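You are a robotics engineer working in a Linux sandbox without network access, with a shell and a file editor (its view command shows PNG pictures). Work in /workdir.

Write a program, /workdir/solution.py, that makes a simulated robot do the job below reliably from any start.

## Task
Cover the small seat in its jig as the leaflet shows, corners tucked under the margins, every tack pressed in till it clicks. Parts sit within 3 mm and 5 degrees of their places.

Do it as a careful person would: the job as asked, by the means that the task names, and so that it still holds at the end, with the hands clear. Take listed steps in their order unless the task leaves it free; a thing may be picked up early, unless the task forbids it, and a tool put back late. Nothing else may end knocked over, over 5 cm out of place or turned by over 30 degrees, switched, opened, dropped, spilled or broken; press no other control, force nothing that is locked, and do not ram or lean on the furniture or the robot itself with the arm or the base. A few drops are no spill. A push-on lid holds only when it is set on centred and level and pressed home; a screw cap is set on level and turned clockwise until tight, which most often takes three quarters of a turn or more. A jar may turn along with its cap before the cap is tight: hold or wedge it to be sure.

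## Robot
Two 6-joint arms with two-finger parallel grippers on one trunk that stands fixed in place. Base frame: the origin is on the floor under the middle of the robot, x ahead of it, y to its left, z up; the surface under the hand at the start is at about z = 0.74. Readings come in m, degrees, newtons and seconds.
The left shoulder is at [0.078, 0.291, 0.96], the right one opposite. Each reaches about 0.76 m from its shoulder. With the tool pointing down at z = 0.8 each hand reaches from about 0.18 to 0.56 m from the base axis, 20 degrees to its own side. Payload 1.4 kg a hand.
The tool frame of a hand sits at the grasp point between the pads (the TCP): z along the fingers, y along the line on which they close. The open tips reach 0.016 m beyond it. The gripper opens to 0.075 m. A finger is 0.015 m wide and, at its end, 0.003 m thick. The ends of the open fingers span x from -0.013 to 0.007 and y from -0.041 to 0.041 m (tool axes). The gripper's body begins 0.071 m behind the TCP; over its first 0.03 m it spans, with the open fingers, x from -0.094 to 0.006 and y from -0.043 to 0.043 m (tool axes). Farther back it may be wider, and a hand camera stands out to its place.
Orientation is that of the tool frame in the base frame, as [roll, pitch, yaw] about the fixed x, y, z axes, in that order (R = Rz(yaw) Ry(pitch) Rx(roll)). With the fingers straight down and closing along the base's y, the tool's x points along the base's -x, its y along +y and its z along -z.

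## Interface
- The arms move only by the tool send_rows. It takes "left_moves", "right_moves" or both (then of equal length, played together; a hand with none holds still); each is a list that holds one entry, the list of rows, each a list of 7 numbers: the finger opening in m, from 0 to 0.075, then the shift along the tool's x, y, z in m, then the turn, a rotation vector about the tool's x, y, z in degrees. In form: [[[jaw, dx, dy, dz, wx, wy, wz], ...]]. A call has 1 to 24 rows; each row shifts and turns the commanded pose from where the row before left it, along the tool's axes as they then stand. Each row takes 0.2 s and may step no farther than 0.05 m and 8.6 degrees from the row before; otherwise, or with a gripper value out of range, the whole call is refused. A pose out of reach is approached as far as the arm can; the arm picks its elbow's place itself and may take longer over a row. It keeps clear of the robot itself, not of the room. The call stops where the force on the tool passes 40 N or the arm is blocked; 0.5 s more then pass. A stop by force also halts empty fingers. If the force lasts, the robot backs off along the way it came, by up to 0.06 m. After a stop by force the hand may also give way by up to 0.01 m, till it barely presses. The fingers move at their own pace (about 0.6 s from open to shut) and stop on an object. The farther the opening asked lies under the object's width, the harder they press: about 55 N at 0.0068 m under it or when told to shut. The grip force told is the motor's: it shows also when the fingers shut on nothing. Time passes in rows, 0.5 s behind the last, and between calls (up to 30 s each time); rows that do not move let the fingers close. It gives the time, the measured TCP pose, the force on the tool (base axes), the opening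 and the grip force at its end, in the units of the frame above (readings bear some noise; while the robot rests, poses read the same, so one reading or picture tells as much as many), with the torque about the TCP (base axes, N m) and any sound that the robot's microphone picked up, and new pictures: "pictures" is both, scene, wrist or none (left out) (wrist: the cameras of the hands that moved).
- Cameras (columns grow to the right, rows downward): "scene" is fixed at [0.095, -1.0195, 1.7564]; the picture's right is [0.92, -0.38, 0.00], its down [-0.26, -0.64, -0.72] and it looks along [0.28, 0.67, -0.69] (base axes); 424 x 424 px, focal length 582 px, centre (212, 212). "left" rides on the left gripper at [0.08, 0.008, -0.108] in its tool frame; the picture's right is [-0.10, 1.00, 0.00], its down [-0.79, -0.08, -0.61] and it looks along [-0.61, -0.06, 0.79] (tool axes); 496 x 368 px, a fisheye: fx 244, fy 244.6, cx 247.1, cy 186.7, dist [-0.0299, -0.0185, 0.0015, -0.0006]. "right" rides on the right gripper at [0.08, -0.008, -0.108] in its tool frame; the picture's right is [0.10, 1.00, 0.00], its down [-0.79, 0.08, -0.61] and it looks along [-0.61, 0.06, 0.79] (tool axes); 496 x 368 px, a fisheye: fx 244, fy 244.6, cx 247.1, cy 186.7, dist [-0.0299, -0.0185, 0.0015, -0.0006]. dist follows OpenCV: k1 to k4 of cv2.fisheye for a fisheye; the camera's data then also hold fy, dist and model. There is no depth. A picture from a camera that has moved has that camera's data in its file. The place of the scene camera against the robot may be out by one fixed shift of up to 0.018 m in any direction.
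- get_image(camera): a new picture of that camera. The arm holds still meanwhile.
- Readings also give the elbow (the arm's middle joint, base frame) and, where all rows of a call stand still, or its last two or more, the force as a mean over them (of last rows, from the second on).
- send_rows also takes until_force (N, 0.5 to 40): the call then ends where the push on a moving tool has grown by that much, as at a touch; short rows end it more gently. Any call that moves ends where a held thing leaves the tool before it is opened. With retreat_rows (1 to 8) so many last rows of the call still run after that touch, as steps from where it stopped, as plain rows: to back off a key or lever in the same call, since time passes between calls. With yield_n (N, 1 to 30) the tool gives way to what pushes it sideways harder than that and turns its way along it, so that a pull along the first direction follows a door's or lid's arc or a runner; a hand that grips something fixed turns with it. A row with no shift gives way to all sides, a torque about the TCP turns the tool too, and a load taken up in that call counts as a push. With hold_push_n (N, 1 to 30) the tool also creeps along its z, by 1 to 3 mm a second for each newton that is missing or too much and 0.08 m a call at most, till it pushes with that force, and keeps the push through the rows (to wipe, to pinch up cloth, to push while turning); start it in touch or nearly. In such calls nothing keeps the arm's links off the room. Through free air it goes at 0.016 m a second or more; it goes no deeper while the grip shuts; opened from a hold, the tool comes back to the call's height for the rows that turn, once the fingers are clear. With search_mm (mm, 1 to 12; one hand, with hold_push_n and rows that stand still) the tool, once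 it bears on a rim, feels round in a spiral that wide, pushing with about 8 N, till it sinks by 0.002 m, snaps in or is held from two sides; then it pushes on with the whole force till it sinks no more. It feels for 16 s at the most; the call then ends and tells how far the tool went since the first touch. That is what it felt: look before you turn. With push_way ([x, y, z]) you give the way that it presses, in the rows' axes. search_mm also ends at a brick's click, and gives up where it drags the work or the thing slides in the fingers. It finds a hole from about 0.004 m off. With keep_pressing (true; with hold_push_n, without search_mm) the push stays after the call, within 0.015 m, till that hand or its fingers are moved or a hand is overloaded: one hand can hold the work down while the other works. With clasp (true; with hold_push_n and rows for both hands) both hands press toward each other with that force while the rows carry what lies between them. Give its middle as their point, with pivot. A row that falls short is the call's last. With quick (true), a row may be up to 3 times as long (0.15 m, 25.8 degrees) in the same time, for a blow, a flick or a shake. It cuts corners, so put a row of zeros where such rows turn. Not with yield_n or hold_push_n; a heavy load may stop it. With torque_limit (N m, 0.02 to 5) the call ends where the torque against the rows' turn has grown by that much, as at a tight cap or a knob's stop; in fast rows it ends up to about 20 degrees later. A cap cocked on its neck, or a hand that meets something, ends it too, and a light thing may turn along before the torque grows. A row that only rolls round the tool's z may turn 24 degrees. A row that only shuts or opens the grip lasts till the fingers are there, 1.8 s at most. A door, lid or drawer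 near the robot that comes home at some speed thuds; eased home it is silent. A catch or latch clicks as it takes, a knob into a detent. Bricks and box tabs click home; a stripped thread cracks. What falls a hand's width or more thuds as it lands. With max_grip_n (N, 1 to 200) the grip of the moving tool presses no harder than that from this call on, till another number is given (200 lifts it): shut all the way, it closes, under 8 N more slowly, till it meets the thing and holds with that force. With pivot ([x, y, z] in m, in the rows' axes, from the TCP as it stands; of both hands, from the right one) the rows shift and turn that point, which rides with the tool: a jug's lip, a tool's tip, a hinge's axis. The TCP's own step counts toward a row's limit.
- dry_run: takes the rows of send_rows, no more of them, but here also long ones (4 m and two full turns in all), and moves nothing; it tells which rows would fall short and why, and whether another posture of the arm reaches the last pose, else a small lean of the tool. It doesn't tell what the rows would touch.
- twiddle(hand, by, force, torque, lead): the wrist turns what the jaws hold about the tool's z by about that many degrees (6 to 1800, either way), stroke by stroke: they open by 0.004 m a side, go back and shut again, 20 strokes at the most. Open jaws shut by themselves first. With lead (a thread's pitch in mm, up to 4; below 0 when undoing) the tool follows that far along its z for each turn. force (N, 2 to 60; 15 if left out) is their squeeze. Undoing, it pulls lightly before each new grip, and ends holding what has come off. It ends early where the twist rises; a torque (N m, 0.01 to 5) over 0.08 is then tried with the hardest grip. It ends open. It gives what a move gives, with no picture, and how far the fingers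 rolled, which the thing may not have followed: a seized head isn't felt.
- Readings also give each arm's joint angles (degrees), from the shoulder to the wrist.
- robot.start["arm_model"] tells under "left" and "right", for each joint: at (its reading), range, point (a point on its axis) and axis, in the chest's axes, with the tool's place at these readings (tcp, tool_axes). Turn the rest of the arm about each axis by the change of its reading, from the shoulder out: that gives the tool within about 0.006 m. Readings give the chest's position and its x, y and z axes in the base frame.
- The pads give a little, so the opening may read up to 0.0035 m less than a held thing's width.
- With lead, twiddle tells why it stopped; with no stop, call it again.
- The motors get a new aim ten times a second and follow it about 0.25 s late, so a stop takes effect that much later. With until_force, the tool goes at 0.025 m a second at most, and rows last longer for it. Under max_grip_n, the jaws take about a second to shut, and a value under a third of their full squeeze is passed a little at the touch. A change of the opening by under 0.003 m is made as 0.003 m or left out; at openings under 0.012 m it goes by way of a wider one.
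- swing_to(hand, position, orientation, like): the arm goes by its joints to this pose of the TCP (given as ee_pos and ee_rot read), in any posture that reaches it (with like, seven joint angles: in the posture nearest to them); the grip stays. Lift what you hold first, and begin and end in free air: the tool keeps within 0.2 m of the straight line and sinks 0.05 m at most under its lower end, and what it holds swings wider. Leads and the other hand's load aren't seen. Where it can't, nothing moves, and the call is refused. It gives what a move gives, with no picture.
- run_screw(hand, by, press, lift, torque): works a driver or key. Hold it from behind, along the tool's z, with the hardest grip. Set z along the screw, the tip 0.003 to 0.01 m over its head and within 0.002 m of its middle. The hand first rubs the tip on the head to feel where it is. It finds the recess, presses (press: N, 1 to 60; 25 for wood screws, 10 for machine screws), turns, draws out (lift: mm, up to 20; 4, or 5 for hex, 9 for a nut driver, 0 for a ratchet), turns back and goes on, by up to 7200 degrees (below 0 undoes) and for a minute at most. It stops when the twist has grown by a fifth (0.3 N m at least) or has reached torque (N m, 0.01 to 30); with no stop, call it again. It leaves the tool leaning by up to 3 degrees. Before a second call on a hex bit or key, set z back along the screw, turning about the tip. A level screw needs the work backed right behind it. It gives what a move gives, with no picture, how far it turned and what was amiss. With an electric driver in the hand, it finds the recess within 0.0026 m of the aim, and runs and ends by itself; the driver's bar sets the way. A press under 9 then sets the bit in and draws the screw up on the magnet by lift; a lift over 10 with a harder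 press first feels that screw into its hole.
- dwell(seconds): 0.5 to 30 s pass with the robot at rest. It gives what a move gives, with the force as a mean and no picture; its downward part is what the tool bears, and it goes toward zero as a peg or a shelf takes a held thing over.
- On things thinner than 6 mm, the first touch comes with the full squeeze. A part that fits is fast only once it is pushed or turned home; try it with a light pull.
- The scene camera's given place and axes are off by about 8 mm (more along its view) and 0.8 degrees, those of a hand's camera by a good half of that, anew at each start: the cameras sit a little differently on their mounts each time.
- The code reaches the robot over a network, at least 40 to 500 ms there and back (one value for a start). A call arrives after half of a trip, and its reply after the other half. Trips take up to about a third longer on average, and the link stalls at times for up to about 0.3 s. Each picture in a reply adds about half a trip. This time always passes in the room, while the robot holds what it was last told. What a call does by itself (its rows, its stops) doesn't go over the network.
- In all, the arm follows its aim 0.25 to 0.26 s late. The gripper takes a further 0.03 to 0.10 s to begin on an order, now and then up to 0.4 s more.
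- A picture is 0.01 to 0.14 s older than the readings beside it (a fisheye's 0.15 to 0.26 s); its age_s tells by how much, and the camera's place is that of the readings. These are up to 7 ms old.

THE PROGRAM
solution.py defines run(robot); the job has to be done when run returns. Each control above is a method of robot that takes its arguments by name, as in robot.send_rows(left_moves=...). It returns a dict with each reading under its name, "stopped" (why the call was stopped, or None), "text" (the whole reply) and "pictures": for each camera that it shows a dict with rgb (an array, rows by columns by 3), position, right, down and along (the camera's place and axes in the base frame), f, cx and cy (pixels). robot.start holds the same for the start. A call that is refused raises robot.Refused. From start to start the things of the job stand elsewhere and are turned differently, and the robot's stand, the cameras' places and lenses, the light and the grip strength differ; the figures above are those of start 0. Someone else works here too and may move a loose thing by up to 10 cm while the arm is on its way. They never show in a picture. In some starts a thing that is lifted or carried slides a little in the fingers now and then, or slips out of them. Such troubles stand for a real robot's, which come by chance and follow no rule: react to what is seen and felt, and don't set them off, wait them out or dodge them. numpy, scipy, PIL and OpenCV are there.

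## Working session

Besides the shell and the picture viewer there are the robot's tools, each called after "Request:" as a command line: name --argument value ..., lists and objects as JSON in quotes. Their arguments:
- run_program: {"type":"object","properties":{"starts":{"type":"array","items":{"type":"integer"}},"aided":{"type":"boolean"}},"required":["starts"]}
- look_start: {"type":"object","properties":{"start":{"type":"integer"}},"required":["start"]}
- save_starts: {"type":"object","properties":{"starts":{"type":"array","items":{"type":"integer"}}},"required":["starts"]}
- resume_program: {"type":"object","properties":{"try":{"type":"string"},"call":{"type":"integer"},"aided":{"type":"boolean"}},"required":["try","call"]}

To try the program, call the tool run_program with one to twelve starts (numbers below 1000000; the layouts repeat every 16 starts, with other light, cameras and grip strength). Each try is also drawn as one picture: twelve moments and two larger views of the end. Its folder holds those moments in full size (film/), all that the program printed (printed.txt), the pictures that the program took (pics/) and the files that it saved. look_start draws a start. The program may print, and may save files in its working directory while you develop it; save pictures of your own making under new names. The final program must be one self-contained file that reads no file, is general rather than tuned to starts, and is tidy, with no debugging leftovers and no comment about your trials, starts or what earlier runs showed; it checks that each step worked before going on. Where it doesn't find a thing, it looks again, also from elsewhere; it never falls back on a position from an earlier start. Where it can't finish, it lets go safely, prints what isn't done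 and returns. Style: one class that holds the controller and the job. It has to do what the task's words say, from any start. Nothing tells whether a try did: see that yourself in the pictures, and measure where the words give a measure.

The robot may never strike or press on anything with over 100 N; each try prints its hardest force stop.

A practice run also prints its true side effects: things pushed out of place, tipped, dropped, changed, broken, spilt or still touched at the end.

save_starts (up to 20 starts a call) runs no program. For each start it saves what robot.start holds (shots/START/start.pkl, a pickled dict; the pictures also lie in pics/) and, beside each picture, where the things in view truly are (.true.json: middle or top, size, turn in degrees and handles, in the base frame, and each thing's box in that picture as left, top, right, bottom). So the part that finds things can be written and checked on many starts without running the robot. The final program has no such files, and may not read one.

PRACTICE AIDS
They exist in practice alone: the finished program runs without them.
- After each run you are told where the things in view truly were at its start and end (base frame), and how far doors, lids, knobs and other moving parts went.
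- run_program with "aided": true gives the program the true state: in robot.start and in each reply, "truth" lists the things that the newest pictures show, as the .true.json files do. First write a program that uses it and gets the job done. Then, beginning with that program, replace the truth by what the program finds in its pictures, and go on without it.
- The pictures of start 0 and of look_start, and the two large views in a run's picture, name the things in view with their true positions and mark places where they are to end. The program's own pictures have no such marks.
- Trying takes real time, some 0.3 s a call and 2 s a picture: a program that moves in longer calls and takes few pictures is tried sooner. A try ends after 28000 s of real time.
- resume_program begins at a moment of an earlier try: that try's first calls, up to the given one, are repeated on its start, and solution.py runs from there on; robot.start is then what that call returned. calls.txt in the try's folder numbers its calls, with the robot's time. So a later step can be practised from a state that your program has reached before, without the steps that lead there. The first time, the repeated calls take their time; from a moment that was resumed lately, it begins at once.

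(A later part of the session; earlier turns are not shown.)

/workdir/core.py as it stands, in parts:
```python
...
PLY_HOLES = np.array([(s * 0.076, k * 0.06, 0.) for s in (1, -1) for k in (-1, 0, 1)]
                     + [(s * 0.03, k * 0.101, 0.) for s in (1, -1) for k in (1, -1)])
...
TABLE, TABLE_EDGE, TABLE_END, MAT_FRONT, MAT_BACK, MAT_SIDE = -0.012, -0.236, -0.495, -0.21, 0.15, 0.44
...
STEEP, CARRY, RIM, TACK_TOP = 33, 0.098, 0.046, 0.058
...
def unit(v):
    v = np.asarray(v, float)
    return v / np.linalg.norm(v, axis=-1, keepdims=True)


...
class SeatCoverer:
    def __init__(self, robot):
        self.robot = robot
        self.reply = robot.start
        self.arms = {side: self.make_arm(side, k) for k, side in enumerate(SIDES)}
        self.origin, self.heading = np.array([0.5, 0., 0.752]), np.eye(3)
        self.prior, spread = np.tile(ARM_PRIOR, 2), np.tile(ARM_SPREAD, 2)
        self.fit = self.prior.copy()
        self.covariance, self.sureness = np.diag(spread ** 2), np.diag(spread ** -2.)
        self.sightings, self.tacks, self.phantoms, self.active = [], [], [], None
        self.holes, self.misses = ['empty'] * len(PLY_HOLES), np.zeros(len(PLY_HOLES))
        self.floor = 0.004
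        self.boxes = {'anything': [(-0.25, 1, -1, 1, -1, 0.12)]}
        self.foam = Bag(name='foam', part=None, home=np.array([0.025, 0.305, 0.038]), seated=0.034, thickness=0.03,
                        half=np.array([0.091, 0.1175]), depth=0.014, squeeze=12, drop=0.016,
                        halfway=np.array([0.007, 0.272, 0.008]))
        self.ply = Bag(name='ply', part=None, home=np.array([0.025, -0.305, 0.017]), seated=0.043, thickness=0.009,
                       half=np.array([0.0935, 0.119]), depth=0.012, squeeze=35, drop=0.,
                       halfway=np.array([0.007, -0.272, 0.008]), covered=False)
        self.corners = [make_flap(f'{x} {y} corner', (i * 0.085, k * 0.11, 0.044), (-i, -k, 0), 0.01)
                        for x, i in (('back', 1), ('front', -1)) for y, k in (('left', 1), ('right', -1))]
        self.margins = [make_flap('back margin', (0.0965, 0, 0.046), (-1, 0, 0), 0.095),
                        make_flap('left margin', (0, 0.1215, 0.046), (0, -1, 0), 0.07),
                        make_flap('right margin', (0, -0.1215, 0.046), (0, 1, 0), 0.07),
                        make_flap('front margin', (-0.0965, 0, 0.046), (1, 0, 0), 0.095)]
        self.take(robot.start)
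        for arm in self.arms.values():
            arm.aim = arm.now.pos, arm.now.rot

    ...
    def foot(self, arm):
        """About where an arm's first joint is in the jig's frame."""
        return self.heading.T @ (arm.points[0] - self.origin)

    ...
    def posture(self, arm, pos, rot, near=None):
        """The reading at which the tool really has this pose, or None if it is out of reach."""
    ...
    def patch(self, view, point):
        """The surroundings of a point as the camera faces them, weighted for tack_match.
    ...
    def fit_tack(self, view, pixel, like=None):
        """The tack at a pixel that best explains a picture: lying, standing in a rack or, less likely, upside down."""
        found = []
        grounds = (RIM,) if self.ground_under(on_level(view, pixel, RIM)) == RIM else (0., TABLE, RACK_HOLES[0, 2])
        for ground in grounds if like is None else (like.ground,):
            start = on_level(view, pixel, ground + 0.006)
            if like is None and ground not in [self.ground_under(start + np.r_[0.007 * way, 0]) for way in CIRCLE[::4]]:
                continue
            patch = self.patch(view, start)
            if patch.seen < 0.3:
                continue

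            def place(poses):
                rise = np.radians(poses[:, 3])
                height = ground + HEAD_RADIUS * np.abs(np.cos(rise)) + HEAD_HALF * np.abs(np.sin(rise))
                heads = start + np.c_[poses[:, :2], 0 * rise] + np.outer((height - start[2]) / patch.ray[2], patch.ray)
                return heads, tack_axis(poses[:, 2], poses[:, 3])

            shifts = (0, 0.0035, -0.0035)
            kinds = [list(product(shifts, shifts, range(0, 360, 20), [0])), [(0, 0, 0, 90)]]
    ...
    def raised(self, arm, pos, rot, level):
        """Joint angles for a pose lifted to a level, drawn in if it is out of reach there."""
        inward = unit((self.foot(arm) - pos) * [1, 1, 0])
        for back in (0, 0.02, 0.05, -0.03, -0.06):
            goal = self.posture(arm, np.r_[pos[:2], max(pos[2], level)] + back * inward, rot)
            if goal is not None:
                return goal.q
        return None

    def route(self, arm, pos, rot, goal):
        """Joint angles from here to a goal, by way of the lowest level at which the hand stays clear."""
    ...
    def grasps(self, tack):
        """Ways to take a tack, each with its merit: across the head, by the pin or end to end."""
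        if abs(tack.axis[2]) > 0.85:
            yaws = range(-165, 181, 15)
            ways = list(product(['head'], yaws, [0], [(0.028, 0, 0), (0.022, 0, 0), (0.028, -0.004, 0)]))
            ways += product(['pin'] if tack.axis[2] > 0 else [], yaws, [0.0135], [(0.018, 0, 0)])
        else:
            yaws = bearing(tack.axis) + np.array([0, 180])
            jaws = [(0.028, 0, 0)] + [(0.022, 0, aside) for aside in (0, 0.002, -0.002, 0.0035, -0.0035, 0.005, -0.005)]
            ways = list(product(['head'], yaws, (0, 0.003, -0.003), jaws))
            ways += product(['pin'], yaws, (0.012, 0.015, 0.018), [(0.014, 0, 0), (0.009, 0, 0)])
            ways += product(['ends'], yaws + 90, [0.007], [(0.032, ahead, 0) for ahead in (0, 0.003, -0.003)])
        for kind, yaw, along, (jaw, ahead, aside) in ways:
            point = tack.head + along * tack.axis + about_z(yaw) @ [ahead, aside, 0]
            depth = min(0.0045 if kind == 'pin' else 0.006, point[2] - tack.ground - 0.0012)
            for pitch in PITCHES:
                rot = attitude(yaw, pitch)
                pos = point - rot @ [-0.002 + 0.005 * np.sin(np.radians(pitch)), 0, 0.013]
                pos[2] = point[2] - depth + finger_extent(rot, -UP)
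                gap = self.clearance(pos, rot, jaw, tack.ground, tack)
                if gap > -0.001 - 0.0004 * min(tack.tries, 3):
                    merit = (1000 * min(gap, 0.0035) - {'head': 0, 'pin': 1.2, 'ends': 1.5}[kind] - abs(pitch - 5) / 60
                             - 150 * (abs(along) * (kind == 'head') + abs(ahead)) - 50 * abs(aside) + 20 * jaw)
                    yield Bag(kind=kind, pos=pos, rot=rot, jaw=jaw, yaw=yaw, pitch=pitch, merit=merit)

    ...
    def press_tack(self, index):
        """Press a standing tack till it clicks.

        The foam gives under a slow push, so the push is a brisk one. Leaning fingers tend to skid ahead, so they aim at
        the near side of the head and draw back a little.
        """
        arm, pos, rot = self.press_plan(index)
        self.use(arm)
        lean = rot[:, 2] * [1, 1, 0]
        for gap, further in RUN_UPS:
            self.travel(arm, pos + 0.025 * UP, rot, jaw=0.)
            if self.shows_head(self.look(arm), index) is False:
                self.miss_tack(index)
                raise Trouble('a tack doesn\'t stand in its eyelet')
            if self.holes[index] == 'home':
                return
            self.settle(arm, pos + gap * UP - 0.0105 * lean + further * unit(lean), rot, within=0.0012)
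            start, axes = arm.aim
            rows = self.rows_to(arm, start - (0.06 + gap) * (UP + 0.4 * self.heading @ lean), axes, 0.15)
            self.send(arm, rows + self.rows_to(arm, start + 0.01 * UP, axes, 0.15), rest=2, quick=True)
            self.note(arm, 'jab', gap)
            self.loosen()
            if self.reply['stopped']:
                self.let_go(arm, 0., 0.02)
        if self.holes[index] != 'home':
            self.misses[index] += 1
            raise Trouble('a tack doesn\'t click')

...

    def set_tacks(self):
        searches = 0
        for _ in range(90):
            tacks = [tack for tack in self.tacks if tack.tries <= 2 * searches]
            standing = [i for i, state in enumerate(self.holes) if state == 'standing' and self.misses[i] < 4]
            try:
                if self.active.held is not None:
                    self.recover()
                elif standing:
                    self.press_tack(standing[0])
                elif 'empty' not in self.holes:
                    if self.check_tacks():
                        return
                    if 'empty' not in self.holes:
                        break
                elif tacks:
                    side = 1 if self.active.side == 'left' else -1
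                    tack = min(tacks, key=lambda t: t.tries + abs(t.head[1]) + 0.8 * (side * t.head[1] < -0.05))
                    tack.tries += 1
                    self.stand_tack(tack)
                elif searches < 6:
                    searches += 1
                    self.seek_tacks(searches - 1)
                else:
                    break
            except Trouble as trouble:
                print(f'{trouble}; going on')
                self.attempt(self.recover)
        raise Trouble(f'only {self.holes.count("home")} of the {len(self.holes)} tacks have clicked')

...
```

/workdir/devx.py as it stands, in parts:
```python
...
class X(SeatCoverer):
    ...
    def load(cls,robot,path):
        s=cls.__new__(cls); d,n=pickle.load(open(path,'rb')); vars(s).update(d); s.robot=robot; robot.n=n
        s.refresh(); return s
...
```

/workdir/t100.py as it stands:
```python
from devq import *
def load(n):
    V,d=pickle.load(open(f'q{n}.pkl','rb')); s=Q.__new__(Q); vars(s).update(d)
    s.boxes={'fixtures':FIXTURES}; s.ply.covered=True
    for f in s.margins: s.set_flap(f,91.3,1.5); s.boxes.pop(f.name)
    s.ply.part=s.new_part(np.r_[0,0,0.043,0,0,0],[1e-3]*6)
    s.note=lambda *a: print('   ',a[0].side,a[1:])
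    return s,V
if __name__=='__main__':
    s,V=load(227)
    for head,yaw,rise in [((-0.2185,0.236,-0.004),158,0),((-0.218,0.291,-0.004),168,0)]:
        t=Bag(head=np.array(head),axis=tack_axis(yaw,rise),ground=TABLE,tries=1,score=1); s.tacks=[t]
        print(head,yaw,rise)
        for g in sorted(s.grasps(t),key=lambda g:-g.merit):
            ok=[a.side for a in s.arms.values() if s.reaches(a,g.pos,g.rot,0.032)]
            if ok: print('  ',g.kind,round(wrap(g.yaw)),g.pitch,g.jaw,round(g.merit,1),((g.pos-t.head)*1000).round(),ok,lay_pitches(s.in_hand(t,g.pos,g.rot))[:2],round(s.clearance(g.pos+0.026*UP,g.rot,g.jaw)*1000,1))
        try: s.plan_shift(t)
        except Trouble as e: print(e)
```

```bash
cd /workdir && grep -l 'left the' runs/*/printed.txt runs/*/out.txt 2>/dev/null | wc -l; grep -H 'left the' runs/*/printed.txt runs/*/out.txt 2>/dev/null | cut -c1-150 | sed 's/runs\///' | head -70; ls runs | wc -l; cat devx.py
```

```text
29
059_start144/printed.txt:the foam has left the fingers; looking again
059_start144/printed.txt:the ply has left the fingers; looking again
062_start211/printed.txt:stopped in row 5 (left hand): the held thing left the tool; going on
062_start212/printed.txt:the foam has left the fingers; looking again
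062_start212/printed.txt:the foam has left the fingers; looking again
062_start217/printed.txt:the ply has left the fingers; looking again
062_start217/printed.txt:stopped in row 7 (left hand): the held thing left the tool; going on
062_start221/printed.txt:the foam has left the fingers; looking again
064_start259/printed.txt:stopped in row 21 (right hand): the held thing left the tool; going on
064_start259/printed.txt:stopped in row 11 (right hand): the held thing left the tool; going on
015_start1/out.txt:    raise Trouble(f'the {name} has left the fingers')
015_start1/out.txt:core.Trouble: the foam has left the fingers
018_start4/out.txt:    raise Trouble(f'the {name} has left the fingers')
018_start4/out.txt:core.Trouble: the foam has left the fingers
019_start4/out.txt:the foam has left the fingers; looking again
019_start4/out.txt:the foam has left the fingers; looking again
019_start4/out.txt:the foam has left the fingers; looking again
019_start4/out.txt:the foam has left the fingers; looking again
019_start4/out.txt:the foam has left the fingers; looking again
019_start4/out.txt:the foam has left the fingers; looking again
019_start4/out.txt:the foam has left the fingers; looking again
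020_start3/out.txt:the foam has left the fingers; looking again
020_start3/out.txt:the foam has left the fingers; looking again
020_start3/out.txt:#55 down  t 154.9 p [-2.8 -2.8 72.8] lag [0. 0. 0.] F [-1.7019  0.8963 -1.8   ] w 0.022 7.7 heard: thud stopped in row 11 (lef
021_start4/out.txt:the foam has left the fingers; looking again
021_start4/out.txt:the foam has left the fingers; looking again
021_start4/out.txt:the foam has left the fingers; looking again
021_start4/out.txt:the foam has left the fingers; looking again
025_start2/out.txt:the foam has left the fingers; looking again
038_start4/out.txt:   !242 None stopped in row 20 (right hand): the held thing left the tool; the commanded pose is now the measured []
043_start2/out.txt:   !53 thud stopped in row 5 (left hand): the held thing left the tool; the commanded pose is now the measured o []
043_start2/out.txt:the foam has left the fingers; looking again
043_start5/out.txt:   !76 None stopped in row 6 (right hand): the held thing left the tool; the commanded pose is now the measured  []
043_start5/out.txt:the ply has left the fingers; looking again
043_start7/out.txt:   !51 None stopped in row 7 (left hand): the held thing left the tool; the commanded pose is now the measured o []
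043_start7/out.txt:the foam has left the fingers; looking again
044_start2/out.txt:   !88 None stopped in row 7 (right hand): the held thing left the tool; the commanded pose is now the measured  []
044_start2/out.txt:the ply has left the fingers; looking again
044_start4/out.txt:   !75 None stopped in row 5 (right hand): the held thing left the tool; the commanded pose is now the measured  []
044_start4/out.txt:the foam has left the fingers; looking again
047_start11/out.txt:   !71 None stopped in row 7 (right hand): the held thing left the tool; the commanded pose is now the measured  []
047_start11/out.txt:the ply has left the fingers; looking again
047_start11/out.txt:   !267 thud stopped in row 9 (left hand): the held thing left the tool; the commanded pose is now the measured o ['stops so 
047_start15/out.txt:   !51 None stopped in row 7 (left hand): the held thing left the tool; the commanded pose is now the measured o []
047_start15/out.txt:the foam has left the fingers; looking again
047_start9/out.txt:   !296 None stopped in row 24 (right hand): the held thing left the tool; the commanded pose is now the measured ['stops so f
051_start10/out.txt:   !50 None stopped in row 7 (left hand): the held thing left the tool; the commanded pose is now the measured o []
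051_start10/out.txt:the foam has left the fingers; looking again
051_start904/out.txt:   !71 None stopped in row 1 (right hand): the held thing left the tool; the commanded pose is now the measured  []
051_start904/out.txt:the ply has left the fingers; looking again
052_start12/out.txt:   !51 None stopped in row 7 (left hand): the held thing left the tool; the commanded pose is now the measured o []
052_start12/out.txt:the foam has left the fingers; looking again
057_start100/out.txt:   !72 None stopped in row 6 (right hand): the held thing left the tool; the commanded pose is now the measured  []
057_start100/out.txt:the foam has left the fingers; looking again
057_start110/out.txt:   !54 thud, thud stopped in row 10 (left hand): the held thing left the tool; the commanded pose is now the measured  []
057_start110/out.txt:the foam has left the fingers; looking again
057_start110/out.txt:   !72 None stopped in row 9 (left hand): the held thing left the tool; the commanded pose is now the measured o []
057_start110/out.txt:the foam has left the fingers; looking again
061_start144/out.txt:   !50 None stopped in row 7 (left hand): the held thing left the tool; the commanded pose is now the measured o []
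061_start144/out.txt:the foam has left the fingers; looking again
061_start144/out.txt:   !85 None stopped in row 9 (right hand): the held thing left the tool; the commanded pose is now the measured  []
061_start144/out.txt:the ply has left the fingers; looking again
061_start144/out.txt:   !427 None stopped in row 16 (left hand): the held thing left the tool; the commanded pose is now the measured  ['stops so
061_start164/out.txt:   !347 None stopped in row 5 (right hand): the held thing left the tool; the commanded pose is now the measured  []
061_start166/out.txt:   !70 None stopped in row 7 (right hand): the held thing left the tool; the commanded pose is now the measured  []
061_start166/out.txt:the ply has left the fingers; looking again
180
import sys, pickle, os, traceback
sys.path.insert(0,os.environ.get('CORE','/workdir'))
from core import *
np.set_printoptions(precision=4,suppress=True,linewidth=200)
class Rec:
    "records calls"
    def __init__(s,robot):
        s.r=robot; s.start=robot.start; s.Refused=robot.Refused; s.log=[('start',{},robot.start)]; s.n=0; s.truth=robot.start.get('truth')
    def __getattr__(s,name):
        def f(**k):
            r=getattr(s.r,name)(**k); s.n+=1
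            s.log.append((name,k,{**r,'text':r['text'][-300:] if r.get('stopped') or r.get('heard') else '','pictures':{c:{**p,'rgb':None} for c,p in (r.get('pictures') or {}).items()}}))
            if 'truth' in r: s.truth=r['truth']
            if r.get('heard') or r.get('stopped'): say(f'   !{s.n}',r.get('heard'),str(r.get('stopped'))[:100],[l for l in r['text'].split('\n') if l.startswith('stops so')])
            return r
        return f
OUT=None
def say(*a):
    global OUT
    if OUT is None: OUT=open('out.txt','w')
    print(*a,file=OUT,flush=True)
class X(SeatCoverer):
    def tru(s,name):
        return [t for t in s.robot.truth if name in t['name']]
    def loc(s,c): return np.array(c)-s.J()
    def rep(s,arm,tag=''):
        p,R=s.tool(arm); r=s.reply
        extra=[l for l in r['text'].split('\n') if not l.startswith(('left','right','chest','time_s'))]
        say(f'#{s.robot.n}',arm.side[0],tag,'t',round(r['time_s']),'p',np.round(p*1000).astype(int),'w',arm.width,)
    def note(s,arm,tag,*a):
        if tag=='held' and a[0] is not None: a=(np.round(a[0][0]*1000,1),np.degrees(rotvec(a[0][1])).round(1))
        if tag in QUIET: return
        if a and isinstance(a[0],Bag):
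            p,R=s.tool(arm) if hasattr(a[0],'width') else (0,np.eye(3))
            h=p+R@a[0].head; ax=R@a[0].axis; s.rep(arm,tag+' '+' '.join(str(x) for x in a[1:])+s.near(h+0.007*ax,ax)); return
        s.rep(arm,tag+' '+' '.join(str(x) for x in a))
        if tag in ('found',): s.slabs()
    def near(s,p,ax=None):
        if s.robot.truth and s.tru('tack'):
            t=min(s.tru('tack'),key=lambda t:np.linalg.norm(s.loc(t['centre'])-p)); return f" | mid {np.round(p*1000).astype(int)} {round(np.degrees(np.arccos(np.clip(-ax[2],-1,1))))} err {np.round((p-s.loc(t['centre']))*1000,1)} {t['tilt']} |"
        return f" | mid {np.round(p*1000).astype(int)} |"
    def flaps(s): say('   flaps',{t['name'].replace(' linen',''):t['now'] for t in s.tru('linen') if 'now' in t})
    def save(s,name):
        d={k:v for k,v in vars(s).items() if k!='robot'}
        pickle.dump((d,s.robot.n),open(name+'.pkl','wb')); say('CHECKPOINT',name,s.robot.n)
    @classmethod
    def load(cls,robot,path):
        s=cls.__new__(cls); d,n=pickle.load(open(path,'rb')); vars(s).update(d); s.robot=robot; robot.n=n
        s.refresh(); return s
    def refresh(s):
        f=SeatCoverer.__new__(SeatCoverer); f.robot=Bag(start=pickle.load(open('/workdir/shots/0/start.pkl','rb'))); SeatCoverer.__init__(f,f.robot)
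        for k,v in vars(f).items():
            if not hasattr(s,k): setattr(s,k,v)
        for a,b in zip(s.corners+s.margins,f.corners+f.margins): a.holes=b.holes
        for n in ('foam','ply'):
            for k,v in vars(getattr(f,n)).items():
                if k not in ('part','covered'): setattr(getattr(s,n),k,v)
        s.boxes={k:(v if isinstance(v,list) else [v]) for k,v in s.boxes.items() if k not in ('seat','fixtures')}; s.boxes={'fixtures':FIXTURES,**s.boxes}; s.fixtures=FIXTURES
        for n in ('foam','ply'):
            if s.ply.covered: s.boxes.pop(n,None)
        for fl in s.corners+s.margins:
            if not hasattr(fl,'tries'): fl.tries=0
        for n,a in f.arms.items():
            for k,v in vars(a).items():
                if not hasattr(s.arms[n],k): setattr(s.arms[n],k,v)
    def snap(s,side): return s.robot.get_image(camera=side)
    def learn(s,v,m):
        arm=s.arms[v.side]; p0=s.tool(arm)[0]; n=SeatCoverer.learn(s,v,m)
        if VERB[0]: say('   look',v.side,len(m),n,'jump',np.round((s.tool(arm)[0]-p0)*1000,1))
        return n
    def slabs(s):
        if s.robot.truth: say('      truth',[(t['name'][:9],np.round((np.array(t['centre'])-s.J())*1000).tolist(),t['yaw'],t['tilt']) for t in s.tru('foam')+s.tru('ply')],{t['name'].replace(' linen',''):t['now'] for t in s.tru('linen') if abs(t.get('now',-35)+35)>1})
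    def J(s):
        c=np.array([[x,y,0.752] for x in (0.46,0.51,0.56) for y in (0.02,-0.03,-0.08,-0.13,-0.18)])
        return c[np.linalg.norm(c-s.origin,axis=1).argmin()]
VERB=[1]; QUIET={'held','entry','down','corner','pressed','lifted','carried','over'}
def main(robot,f):
    import core,shutil; core.print=say; shutil.copy(core.__file__,'core.py')
    rec=Rec(robot)
    try: f(rec)
    except Exception: say(traceback.format_exc()); print('EXC')
    finally: pickle.dump(rec.log,open('log.pkl','wb'))
def cam_at(s,arm,cam,R):
    return np.array(cam)-R@arm.camera_pos,R

def draw_tacks(s,views,found,name,K=3):
    ims=[]
    for v,ts in zip(views,found):
        for t in ts:
            c=project(v,t.head); x,y=int(c[0]),int(c[1]); r=30
            im=cv2.getRectSubPix(v.rgb,(2*r+1,2*r+1),(x,y)); im=cv2.resize((255*(im/255).clip(0,1)**0.7).astype(np.uint8),None,fx=K,fy=K,interpolation=cv2.INTER_CUBIC)
            e1=unit(np.cross(t.axis,[0.3,0.2,1])); e2=np.cross(t.axis,e1); A=np.linspace(0,2*np.pi,24)[:,None]
            f=lambda P:((project(v,P)-[x-r,y-r]+0.5)*K-0.5).round().astype(np.int32)
            for k in (-1,1):
                for u in f(t.head+k*HEAD_HALF*t.axis+HEAD_RADIUS*(np.cos(A)*e1+np.sin(A)*e2)): cv2.circle(im,tuple(map(int,u)),0,(255,0,0))
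            cv2.polylines(im,[f(t.head+np.outer([HEAD_HALF,PIN_END],t.axis))],False,(255,0,0))
            cv2.putText(im,'%.2f %d %d %d'%(t.score,*(t.head*1000).round()),(0,10),0,0.4,(255,255,0)); ims.append(im)
    while len(ims)%10: ims.append(0*ims[0])
    cv2.imwrite(name,np.vstack([np.hstack(ims[i:i+10]) for i in range(0,len(ims),10)])[...,::-1])

class Replay:
    "plays the replies of a logged run back"
    class Refused(Exception): pass
    def __init__(s,run):
        s.log=pickle.load(open(f'/workdir/runs/{run}/log.pkl','rb')); s.start=s.log[0][2]; s.i=0; s.n=0; s.truth=s.start.get('truth')
        import glob
        P=[p for _,_,r in s.log[1:] for p in (r.get('pictures') or {}).values()]
        F=sorted(glob.glob(f'/workdir/runs/{run}/pics/*.png'),key=lambda f:int(os.path.basename(f).split('_')[0]))
        for p,f in zip(P[::-1],F[::-1]): p['file']=f
    def __getattr__(s,name):
        if name.startswith('__'): raise AttributeError(name)
        def f(**k):
            s.i+=1; s.n+=1
            if s.i>=len(s.log): raise StopIteration
            r=s.log[s.i][2]; s.truth=r.get('truth',s.truth)
            return {**r,'pictures':{c:{**p,'rgb':cv2.imread(p['file'])[...,::-1].copy()} for c,p in (r.get('pictures') or {}).items()}}
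        return f
def show_marks(s,v,marks=None):
    im=(255*(v.rgb/255).clip(0,1)**0.8).astype(np.uint8).copy()
    for m in (v.marks if marks is None else marks): cv2.circle(im,tuple(int(round(u)) for u in m[2]),5,(255,0,0),1)
    return im
def tile(ims,cols,name='/workdir/v/a.png'):
    ims=list(ims)
    while len(ims)%cols: ims.append(0*ims[0])
    cv2.imwrite(name,np.vstack([np.hstack(ims[i:i+cols]) for i in range(0,len(ims),cols)])[...,::-1])

class P(X):
    "plays only the pictures of a logged run back"
    def travel(s,*a,**k): pass
    def send(s,*a,**k): return s.reply
    def picture(s,arm):
        r=s.robot
        while True:
            r.i+=1; r.n=r.i; name,k,rep=r.log[r.i]; s.take(rep); r.truth=rep.get('truth',r.truth)
            nxt=r.log[r.i+1] if r.i+1<len(r.log) else None
            if rep.get('pictures') and not (nxt and nxt[1].get('pictures')): break
        side=list(rep['pictures'])[0]
        p=rep['pictures'][side]
        return s.make_view(s.arms[side],{**p,'rgb':cv2.imread(p['file'])[...,::-1].copy()})
```

```bash
cd /workdir && cat > t102.py <<'E'
from devx import *
import glob
for f in sorted(glob.glob('runs/0[3-6]*/log.pkl')):
    try: L=pickle.load(open(f,'rb'))
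    except Exception as e: continue
    for i,(name,k,r) in enumerate(L):
        if 'left the tool' in str(r.get('stopped')):
            side='left' if 'left hand' in r['stopped'] else 'right'
            w=L[i-1][2][side+'_width']
            if w>0.0215 or i<130 and '061' in f: continue
            pos=np.array(r[side+'_ee_pos']); p0=np.array(L[i-1][2][side+'_ee_pos'])
            before={}
            for _,_,q in L[:i]:
                for t in q.get('truth') or []:
                    if 'tack' in t['name']: before[t['name']]=t
            moved={}
            for j,(_,_,q) in enumerate(L[i:i+30]):
                for t in q.get('truth') or []:
                    if 'tack' in t['name'] and t['name'] in before and t['name'] not in moved and np.linalg.norm(np.array(t['centre'])-before[t['name']]['centre'])>0.01: moved[t['name']]=(j,np.round(t['centre'],3),t['tilt'])
            print(f[5:-8],i,w,r['stopped'][:30],'from',p0,'at',pos,moved,{t['name'] for t in before.values()} if not moved else '')
E
python t102.py
```

```text
038_start4 242 0.015 stopped in row 20 (right hand) from [ 0.4044 -0.5743  0.7956] at [ 0.3525 -0.2684  0.795 ] {'press tack': (0, array([ 0.543, -0.279,  0.798]), 0)} 
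047_start11 267 0.0149 stopped in row 9 (left hand):  from [0.4017 0.2575 0.791 ] at [0.3936 0.2333 0.8732] {'press tack': (0, array([0.324, 0.324, 0.76 ]), 91)} 
047_start9 296 0.0035 stopped in row 24 (right hand) from [ 0.2741 -0.4435  0.7825] at [ 0.3642 -0.1368  0.8156] {'press tack': (0, array([0.389, 0.267, 0.76 ]), 91)} 
061_start144 427 0.015 stopped in row 16 (left hand): from [0.3679 0.0622 0.7909] at [0.3402 0.0022 0.7896] {'press tack': (0, array([0.373, 0.031, 0.76 ]), 91)} 
061_start164 347 0.0147 stopped in row 5 (right hand): from [ 0.3434 -0.2681  0.789 ] at [ 0.3431 -0.2701  0.8681] {'press tack': (0, array([ 0.542, -0.283,  0.797]), 0)} 
```

```bash
cd /workdir && cat > t102.py <<'E'
from devx import *
import glob
for f in ['runs/038_start4','runs/047_start11','runs/047_start9','runs/061_start144','runs/061_start164']:
    L=pickle.load(open(f+'/log.pkl','rb'))
    for i,(name,k,r) in enumerate(L):
        if 'left the tool' in str(r.get('stopped')):
            side='left' if 'left hand' in r['stopped'] else 'right'
            w=L[i-1][2][side+'_width']
            if w>0.0215 or i<130: continue
            pos=np.array(r[side+'_ee_pos']); p0=np.array(L[i-1][2][side+'_ee_pos'])
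            before=[t['centre'] for _,_,q in L[:i] for t in q.get('truth') or [] if 'tack' in t['name']]
            new=[]
            for j,(_,_,q) in enumerate(L[i:i+14]):
                for t in q.get('truth') or []:
                    if 'tack' in t['name'] and np.linalg.norm(np.array(before)-t['centre'],axis=1).min()>0.006: new.append((j,np.round(t['centre'],3).tolist(),t['tilt'])); before.append(t['centre'])
            print(f[5:],i,w,r['stopped'][:30],'from',p0,'at',pos,new)
E
python t102.py; python - <<'E'
import json,glob,os
fs=sorted(glob.glob('/workdir/runs/064_start259/pics/*.json'),key=lambda f:int(os.path.basename(f).split('_')[0]))
print([ (os.path.basename(f)[:-5],[round(x,2) for x in json.load(open(f))['position']]) for f in fs if 515<int(os.path.basename(f).split('_')[0])<580])
E
```

```text
038_start4 242 0.015 stopped in row 20 (right hand) from [ 0.4044 -0.5743  0.7956] at [ 0.3525 -0.2684  0.795 ] [(0, [0.364, -0.292, 0.76], 91), (11, [0.362, -0.292, 0.783], 91), (12, [0.492, -0.252, 0.868], 40), (13, [0.589, -0.238, 0.863], 4)]
047_start11 267 0.0149 stopped in row 9 (left hand):  from [0.4017 0.2575 0.791 ] at [0.3936 0.2333 0.8732] [(0, [0.45, 0.243, 0.758], 60)]
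047_start9 296 0.0035 stopped in row 24 (right hand) from [ 0.2741 -0.4435  0.7825] at [ 0.3642 -0.1368  0.8156] [(0, [0.343, -0.148, 0.76], 91), (13, [0.343, -0.15, 0.781], 92)]
061_start144 427 0.015 stopped in row 16 (left hand): from [0.3679 0.0622 0.7909] at [0.3402 0.0022 0.7896] [(0, [0.373, 0.031, 0.76], 91)]
061_start164 347 0.0147 stopped in row 5 (right hand): from [ 0.3434 -0.2681  0.789 ] at [ 0.3431 -0.2701  0.8681] [(0, [0.363, -0.299, 0.758], 60)]
[('518_right', [0.48, -0.12, 0.9]), ('522_left', [0.26, 0.14, 0.91]), ('527_right', [0.37, 0.08, 0.88]), ('538_left', [0.25, 0.18, 0.91]), ('543_right', [0.37, 0.15, 0.87]), ('554_right', [0.45, 0.03, 0.93]), ('559_left', [0.4, 0.05, 0.93]), ('569_left', [0.43, 0.05, 0.88])]
```

```bash
cd /workdir && python - <<'E'
s=open('core.py').read()
def rep(a,b):
    global s
    assert s.count(a)==1,(s.count(a),a)
    s=s.replace(a,b)
# pin grasps: rather near the head than at the point
rep("""        for kind, yaw, along, (jaw, ahead, aside) in ways:
            point =""","""        for kind, yaw, along, (jaw, ahead, aside) in ways:
            drawback, middle = {'head': (0, 0), 'pin': (0.9, 0.012), 'ends': (1.5, 0.007)}[kind]
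            point =""")
rep("""                    merit = (1000 * min(gap, 0.0035) - {'head': 0, 'pin': 1.2, 'ends': 1.5}[kind] - abs(pitch - 5) / 60
                             - 150 * (abs(along) * (kind == 'head') + abs(ahead)) - 50 * abs(aside) + 20 * jaw)
""","""                    merit = (1000 * min(gap, 0.0035) - drawback - abs(pitch - 5) / 60
                             - 150 * (abs(along - middle) + abs(ahead)) - 50 * abs(aside) + 20 * jaw)
""")
# carry tacks inside the table's edge
rep('''        """Joint angles for a pose lifted to a level, drawn in if it is out of reach there."""
        inward = unit((self.foot(arm) - pos) * [1, 1, 0])
        for back in (0, 0.02, 0.05, -0.03, -0.06):
            goal = self.posture(arm, np.r_[pos[:2], max(pos[2], level)] + back * inward, rot)
''','''        """Joint angles for a pose lifted to a level, drawn in if it is out of reach there.

        A tack is carried well inside the table's edge, so that it stays on the table should it fall.
        """
        inward = unit((self.foot(arm) - pos) * [1, 1, 0])
        place = np.maximum(pos, [-1 if arm.held is None else TABLE_EDGE + 0.09, -1, level])
        for back in (0, 0.02, 0.05, -0.03, -0.06):
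            goal = self.posture(arm, place + back * inward, rot)
''')
# eyelets half hidden are no tacks
rep("""            if patch.seen < 0.3:
                continue
""","""            if patch.seen < (0.9 if ground == RIM and like is None else 0.3):
                continue
""")
# presses are counted, and put off when they keep failing
rep("""        self.holes, self.misses = ['empty'] * len(PLY_HOLES), np.zeros(len(PLY_HOLES))
""","""        self.holes = ['empty'] * len(PLY_HOLES)
        self.misses, self.presses = np.zeros((2, len(PLY_HOLES)))
""")
rep("""        if self.holes[index] != 'home':
            self.misses[index] += 1
            raise""","""        if self.holes[index] != 'home':
            raise""")
rep("""    def set_tacks(self):
        searches = 0
        for _ in range(90):
            tacks = [tack for tack in self.tacks if tack.tries <= 2 * searches]
            standing = [i for i, state in enumerate(self.holes) if state == 'standing' and self.misses[i] < 4]
""","""    def set_tacks(self):
        \"\"\"Stand and press one tack after another. A press that keeps failing waits till no tack lies about.\"\"\"
        searches = 0
        for _ in range(90):
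            filled = 'empty' not in self.holes
            if filled:
                self.tacks = []
            tacks = [tack for tack in self.tacks if tack.tries <= 2 * searches]
            standing = [i for i, state in enumerate(self.holes)
                        if state == 'standing' and self.presses[i] < (9 if filled else 3)]
""")
rep("""                    self.press_tack(standing[0])
                elif 'empty' not in self.holes:
""","""                    self.presses[standing[0]] += 1
                    self.press_tack(standing[0])
                elif filled:
""")
open('core.py','w').write(s)
E
python t100.py | grep -v '^   \(pin\|head\)' ; python t100.py | sed -n 2,6p; python build.py; awk 'length>120' solution.py
```

```text
(-0.2185, 0.236, -0.004) 158 0
    right ('shift', 'pin', 158, 15, 2.3, 'left')
(-0.218, 0.291, -0.004) 168 0
    right ('shift', 'pin', 168, 15, 2.3, 'left')
   pin 158 15 0.014 2.3 [-10.   4.  12.] ['right'] [15, 0] 16.2
   pin 158 15 0.009 2.1 [-10.   4.  12.] ['right'] [15, 0] 15.6
   pin 158 15 0.014 1.8 [-13.   5.  12.] ['right'] [15, 0] 17.4
   pin 158 30 0.014 1.8 [-8.  3. 11.] ['right'] [30, 15] 16.2
   pin 158 15 0.009 1.7 [-13.   5.  12.] ['right'] [15, 0] 16.8
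2020 lines
```

Request:
run_program --starts '[307,323,315,339,331,300,301,302,303,304,305,306]'

```text
start 307: the program ran to its end; ended at 1838 s after 720 calls; force stops 2, the hardest at 40 N; side effects: none; picture: runs/066_start307/film.png
truly, at the start (base frame, m): firm foam slab middle [0.535, 0.175, 0.775], turned -90.0 degrees; drilled seat ply middle [0.535, -0.435, 0.765], turned -90.0 degrees; press tack middle [0.33, -0.166, 0.76], turned 52.0 degrees; press tack middle [0.374, -0.131, 0.76], turned -82.0 degrees; press tack middle [0.285, 0.162, 0.748], turned -13.0 degrees; press tack middle [0.285, 0.109, 0.748], turned -24.0 degrees; press tack middle [0.355, 0.33, 0.751], turned 99.0 degrees; press tack middle [0.367, -0.309, 0.76], turned -89.0 degrees; press tack middle [0.279, -0.404, 0.751], turned -179.0 degrees; press tack middle [0.366, -0.599, 0.748], turned -126.0 degrees; press tack middle [0.382, -0.561, 0.76], turned -53.0 degrees; press tack middle [0.324, -0.459, 0.76], turned -16.0 degrees; front linen margin middle [0.403, -0.13, 0.812], turned to -35.1 degrees (shut -60.0, open 93.0); front right linen corner middle [0.418, -0.247, 0.811], turned to -35.1 degrees (shut -60.0, open 93.0); front left linen corner middle [0.418, -0.013, 0.811], turned to -35.1 degrees (shut -60.0, open 93.0); right linen margin middle [0.51, -0.261, 0.812], turned to -35.1 degrees (shut -60.0, open 93.0)
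truly, at the end (base frame, m): firm foam slab middle [0.51, -0.129, 0.771], turned -89.0 degrees; drilled seat ply middle [0.509, -0.13, 0.79], turned -90.0 degrees; press tack middle [0.585, -0.189, 0.798], turned -147.0 degrees; press tack middle [0.54, -0.231, 0.798], turned 161.0 degrees; press tack middle [0.479, -0.029, 0.798], turned 137.0 degrees; press tack middle [0.539, -0.029, 0.798], turned 153.0 degrees; press tack middle [0.433, -0.07, 0.798], turned 76.0 degrees; press tack middle [0.48, -0.231, 0.798], turned 180.0 degrees; press tack middle [0.585, -0.129, 0.798], turned 75.0 degrees; press tack middle [0.433, -0.13, 0.798], turned -175.0 degrees; press tack middle [0.585, -0.069, 0.798], turned 177.0 degrees; press tack middle [0.433, -0.19, 0.798], turned 172.0 degrees; yellow air stapler magazine slide middle [0.365, 0.768, 0.762], slid to 0.0 (shut 0.0, open 0.11); front right linen corner middle [0.438, -0.227, 0.796], turned to 90.7 degrees (shut -60.0, open 93.0); yellow air stapler middle [0.383, 0.831, 0.762], turned -82.0 degrees; right linen margin middle [0.51, -0.234, 0.798], turned to 91.2 degrees (shut -60.0, open 93.0)
truly, parts that move: front linen margin turns from -60 (shut) to 93 (open) degrees: -35.1 at the start, -60 to 92.4 on the way, 91.2 at the end; front right linen corner turns from -60 (shut) to 93 (open) degrees: -35.1 at the start, -35.5 to 91.6 on the way, 90.7 at the end; front left linen corner turns from -60 (shut) to 93 (open) degrees: -35.1 at the start, -35.6 to 91.1 on the way, 90.7 at the end; right linen margin turns from -60 (shut) to 93 (open) degrees: -35.1 at the start, -35.7 to 91.5 on the way, 91.2 at the end; back right linen corner turns from -60 (shut) to 93 (open) degrees: -35.1 at the start, -43.8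 to 91 on the way, 90.7 at the end; yellow air stapler magazine slide slides from 0 (shut) to 110 (open) mm: 0 at the start, 0 to 0 on the way, 0 at the end; yellow air stapler trigger turns from 0 (shut) to 14 (open) degrees: -0 at the start, -0 to -0 on the way, -0 at the end; left linen margin turns from -60 (shut) to 93 (open) degrees: -35.1 at the start, -37 to 91.5 on the way, 91.2 at the end
The seat is covered, and all ten tacks have clicked.

start 323: the program ran to its end; ended at 1656 s after 673 calls; force stops 2, the hardest at 40 N; side effects: none; picture: runs/066_start323/film.png
truly, at the start (base frame, m): firm foam slab middle [0.535, 0.175, 0.775], turned -90.0 degrees; drilled seat ply middle [0.535, -0.435, 0.765], turned -90.0 degrees; press tack middle [0.33, -0.166, 0.76], turned 52.0 degrees; press tack middle [0.374, -0.131, 0.76], turned -82.0 degrees; press tack middle [0.285, 0.162, 0.748], turned -13.0 degrees; press tack middle [0.285, 0.109, 0.748], turned -24.0 degrees; press tack middle [0.355, 0.33, 0.751], turned 99.0 degrees; press tack middle [0.367, -0.309, 0.76], turned -89.0 degrees; press tack middle [0.279, -0.404, 0.751], turned -179.0 degrees; press tack middle [0.366, -0.599, 0.748], turned -126.0 degrees; press tack middle [0.382, -0.561, 0.76], turned -53.0 degrees; press tack middle [0.324, -0.459, 0.76], turned -16.0 degrees; front right linen corner middle [0.418, -0.247, 0.811], turned to -35.1 degrees (shut -60.0, open 93.0); front linen margin middle [0.403, -0.13, 0.812], turned to -35.1 degrees (shut -60.0, open 93.0); front left linen corner middle [0.418, -0.013, 0.811], turned to -35.1 degrees (shut -60.0, open 93.0); right linen margin middle [0.51, -0.261, 0.812], turned to -35.1 degrees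 (shut -60.0, open 93.0)
truly, at the end (base frame, m): firm foam slab middle [0.51, -0.131, 0.771], turned -90.0 degrees; drilled seat ply middle [0.509, -0.131, 0.791], turned -90.0 degrees; press tack middle [0.585, -0.191, 0.798], turned -159.0 degrees; press tack middle [0.539, -0.232, 0.798], turned 178.0 degrees; press tack middle [0.479, -0.03, 0.798], turned 153.0 degrees; press tack middle [0.539, -0.03, 0.798], turned 136.0 degrees; press tack middle [0.433, -0.071, 0.798], turned 77.0 degrees; press tack middle [0.479, -0.232, 0.798], turned 126.0 degrees; press tack middle [0.585, -0.131, 0.798], turned -99.0 degrees; press tack middle [0.433, -0.131, 0.798], turned -94.0 degrees; press tack middle [0.585, -0.071, 0.798], turned 178.0 degrees; press tack middle [0.433, -0.191, 0.798], turned -138.0 degrees; front right linen corner middle [0.438, -0.228, 0.796], turned to 90.7 degrees (shut -60.0, open 93.0); yellow air stapler middle [0.383, 0.831, 0.762], turned -82.0 degrees; right linen margin middle [0.51, -0.236, 0.798], turned to 91.1 degrees (shut -60.0, open 93.0)
truly, parts that move: front right linen corner turns from -60 (shut) to 93 (open) degrees: -35.1 at the start, -35.9 to 92.6 on the way, 90.7 at the end; front linen margin turns from -60 (shut) to 93 (open) degrees: -35.1 at the start, -36 to 91.6 on the way, 91.1 at the end; front left linen corner turns from -60 (shut) to 93 (open) degrees: -35.1 at the start, -35.7 to 91.1 on the way, 90.7 at the end; right linen margin turns from -60 (shut) to 93 (open) degrees: -35.1 at the start, -35.5 to 91.5 on the way, 91.1 at the end; back right linen corner turns from -60 (shut) to 93 (open) degrees: -35.1 at the start, -35.6 to 93 on the way, 90.7 at the end; yellow air stapler magazine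 slide slides from 0 (shut) to 110 (open) mm: 0 at the start, 0 to 0 on the way, 0 at the end; yellow air stapler trigger turns from 0 (shut) to 14 (open) degrees: -0 at the start, -0 to -0 on the way, -0 at the end; left linen margin turns from -60 (shut) to 93 (open) degrees: -35.1 at the start, -35.6 to 91.6 on the way, 91.2 at the end
a tack isn't where it was; going on
The seat is covered, and all ten tacks have clicked.

start 315: the program ran to its end; ended at 1754 s after 667 calls; force stops 1, the hardest at 40 N; side effects: none; picture: runs/066_start315/film.png
truly, at the start (base frame, m): firm foam slab middle [0.535, 0.275, 0.775], turned -90.0 degrees; drilled seat ply middle [0.535, -0.335, 0.765], turned -90.0 degrees; press tack middle [0.321, 0.325, 0.76], turned 67.0 degrees; press tack middle [0.4, 0.26, 0.76], turned 19.0 degrees; press tack middle [0.383, 0.125, 0.76], turned 69.0 degrees; press tack middle [0.285, 0.231, 0.748], turned 167.0 degrees; press tack middle [0.308, 0.434, 0.748], turned -162.0 degrees; press tack middle [0.33, -0.491, 0.748], turned 58.0 degrees; press tack middle [0.33, -0.312, 0.76], turned 128.0 degrees; press tack middle [0.432, -0.194, 0.76], turned 92.0 degrees; press tack middle [0.311, -0.259, 0.76], turned 162.0 degrees; press tack middle [0.421, -0.245, 0.76], turned 111.0 degrees; front left linen corner middle [0.418, 0.087, 0.811], turned to -35.1 degrees (shut -60.0, open 93.0); front right linen corner middle [0.418, -0.147, 0.811], turned to -35.1 degrees (shut -60.0, open 93.0); left linen margin middle [0.51, 0.101, 0.812], turned to -35.1 degrees (shut -60.0, open 93.0); right linen margin middle [0.51, -0.161, 0.812], turned to -35.1 degrees (shut -60.0, open 93.0)
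truly, at the end (base frame, m): firm foam slab middle [0.51, -0.03, 0.771], turned -90.0 degrees; drilled seat ply middle [0.51, -0.031, 0.79], turned -90.0 degrees; press tack middle [0.586, -0.031, 0.798], turned 173.0 degrees; press tack middle [0.48, 0.07, 0.798], turned 122.0 degrees; press tack middle [0.54, 0.07, 0.798], turned -178.0 degrees; press tack middle [0.586, 0.029, 0.798], turned 166.0 degrees; press tack middle [0.434, 0.029, 0.798], turned 156.0 degrees; press tack middle [0.434, -0.031, 0.798], turned -168.0 degrees; press tack middle [0.434, -0.091, 0.798], turned -124.0 degrees; press tack middle [0.54, -0.132, 0.798], turned -134.0 degrees; press tack middle [0.48, -0.132, 0.798], turned -131.0 degrees; press tack middle [0.586, -0.091, 0.798], turned -131.0 degrees; yellow air stapler magazine slide middle [0.365, 0.868, 0.762], slid to 0.0 (shut 0.0, open 0.11)
truly, parts that move: front left linen corner turns from -60 (shut) to 93 (open) degrees: -35.1 at the start, -35.3 to 91 on the way, 90.7 at the end; front right linen corner turns from -60 (shut) to 93 (open) degrees: -35.1 at the start, -35.5 to 91.1 on the way, 90.7 at the end; left linen margin turns from -60 (shut) to 93 (open) degrees: -35.1 at the start, -35.4 to 91.5 on the way, 91.2 at the end; right linen margin turns from -60 (shut) to 93 (open) degrees: -35.1 at the start, -35.5 to 91.3 on the way, 91.2 at the end; front linen margin turns from -60 (shut) to 93 (open) degrees: -35.1 at the start, -60 to 92.4 on the way, 91.2 at the end; back right linen corner turns from -60 (shut) to 93 (open) degrees: -35.1 at the start, -35.4 to 92.2 on the way, 90.7 at the end; yellow air stapler magazine slide slides from 0 (shut) to 110 (open) mm: 0 at the start, 0 to 0 on the way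, 0 at the end; back left linen corner turns from -60 (shut) to 93 (open) degrees: -35.1 at the start, -35.4 to 92.9 on the way, 90.7 at the end
a tack doesn't go into its eyelet; going on
The seat is covered, and all ten tacks have clicked.

start 339: the program ran to its end; ended at 1706 s after 662 calls; force stops 2, the hardest at 40 N; side effects: none; picture: runs/066_start339/film.png
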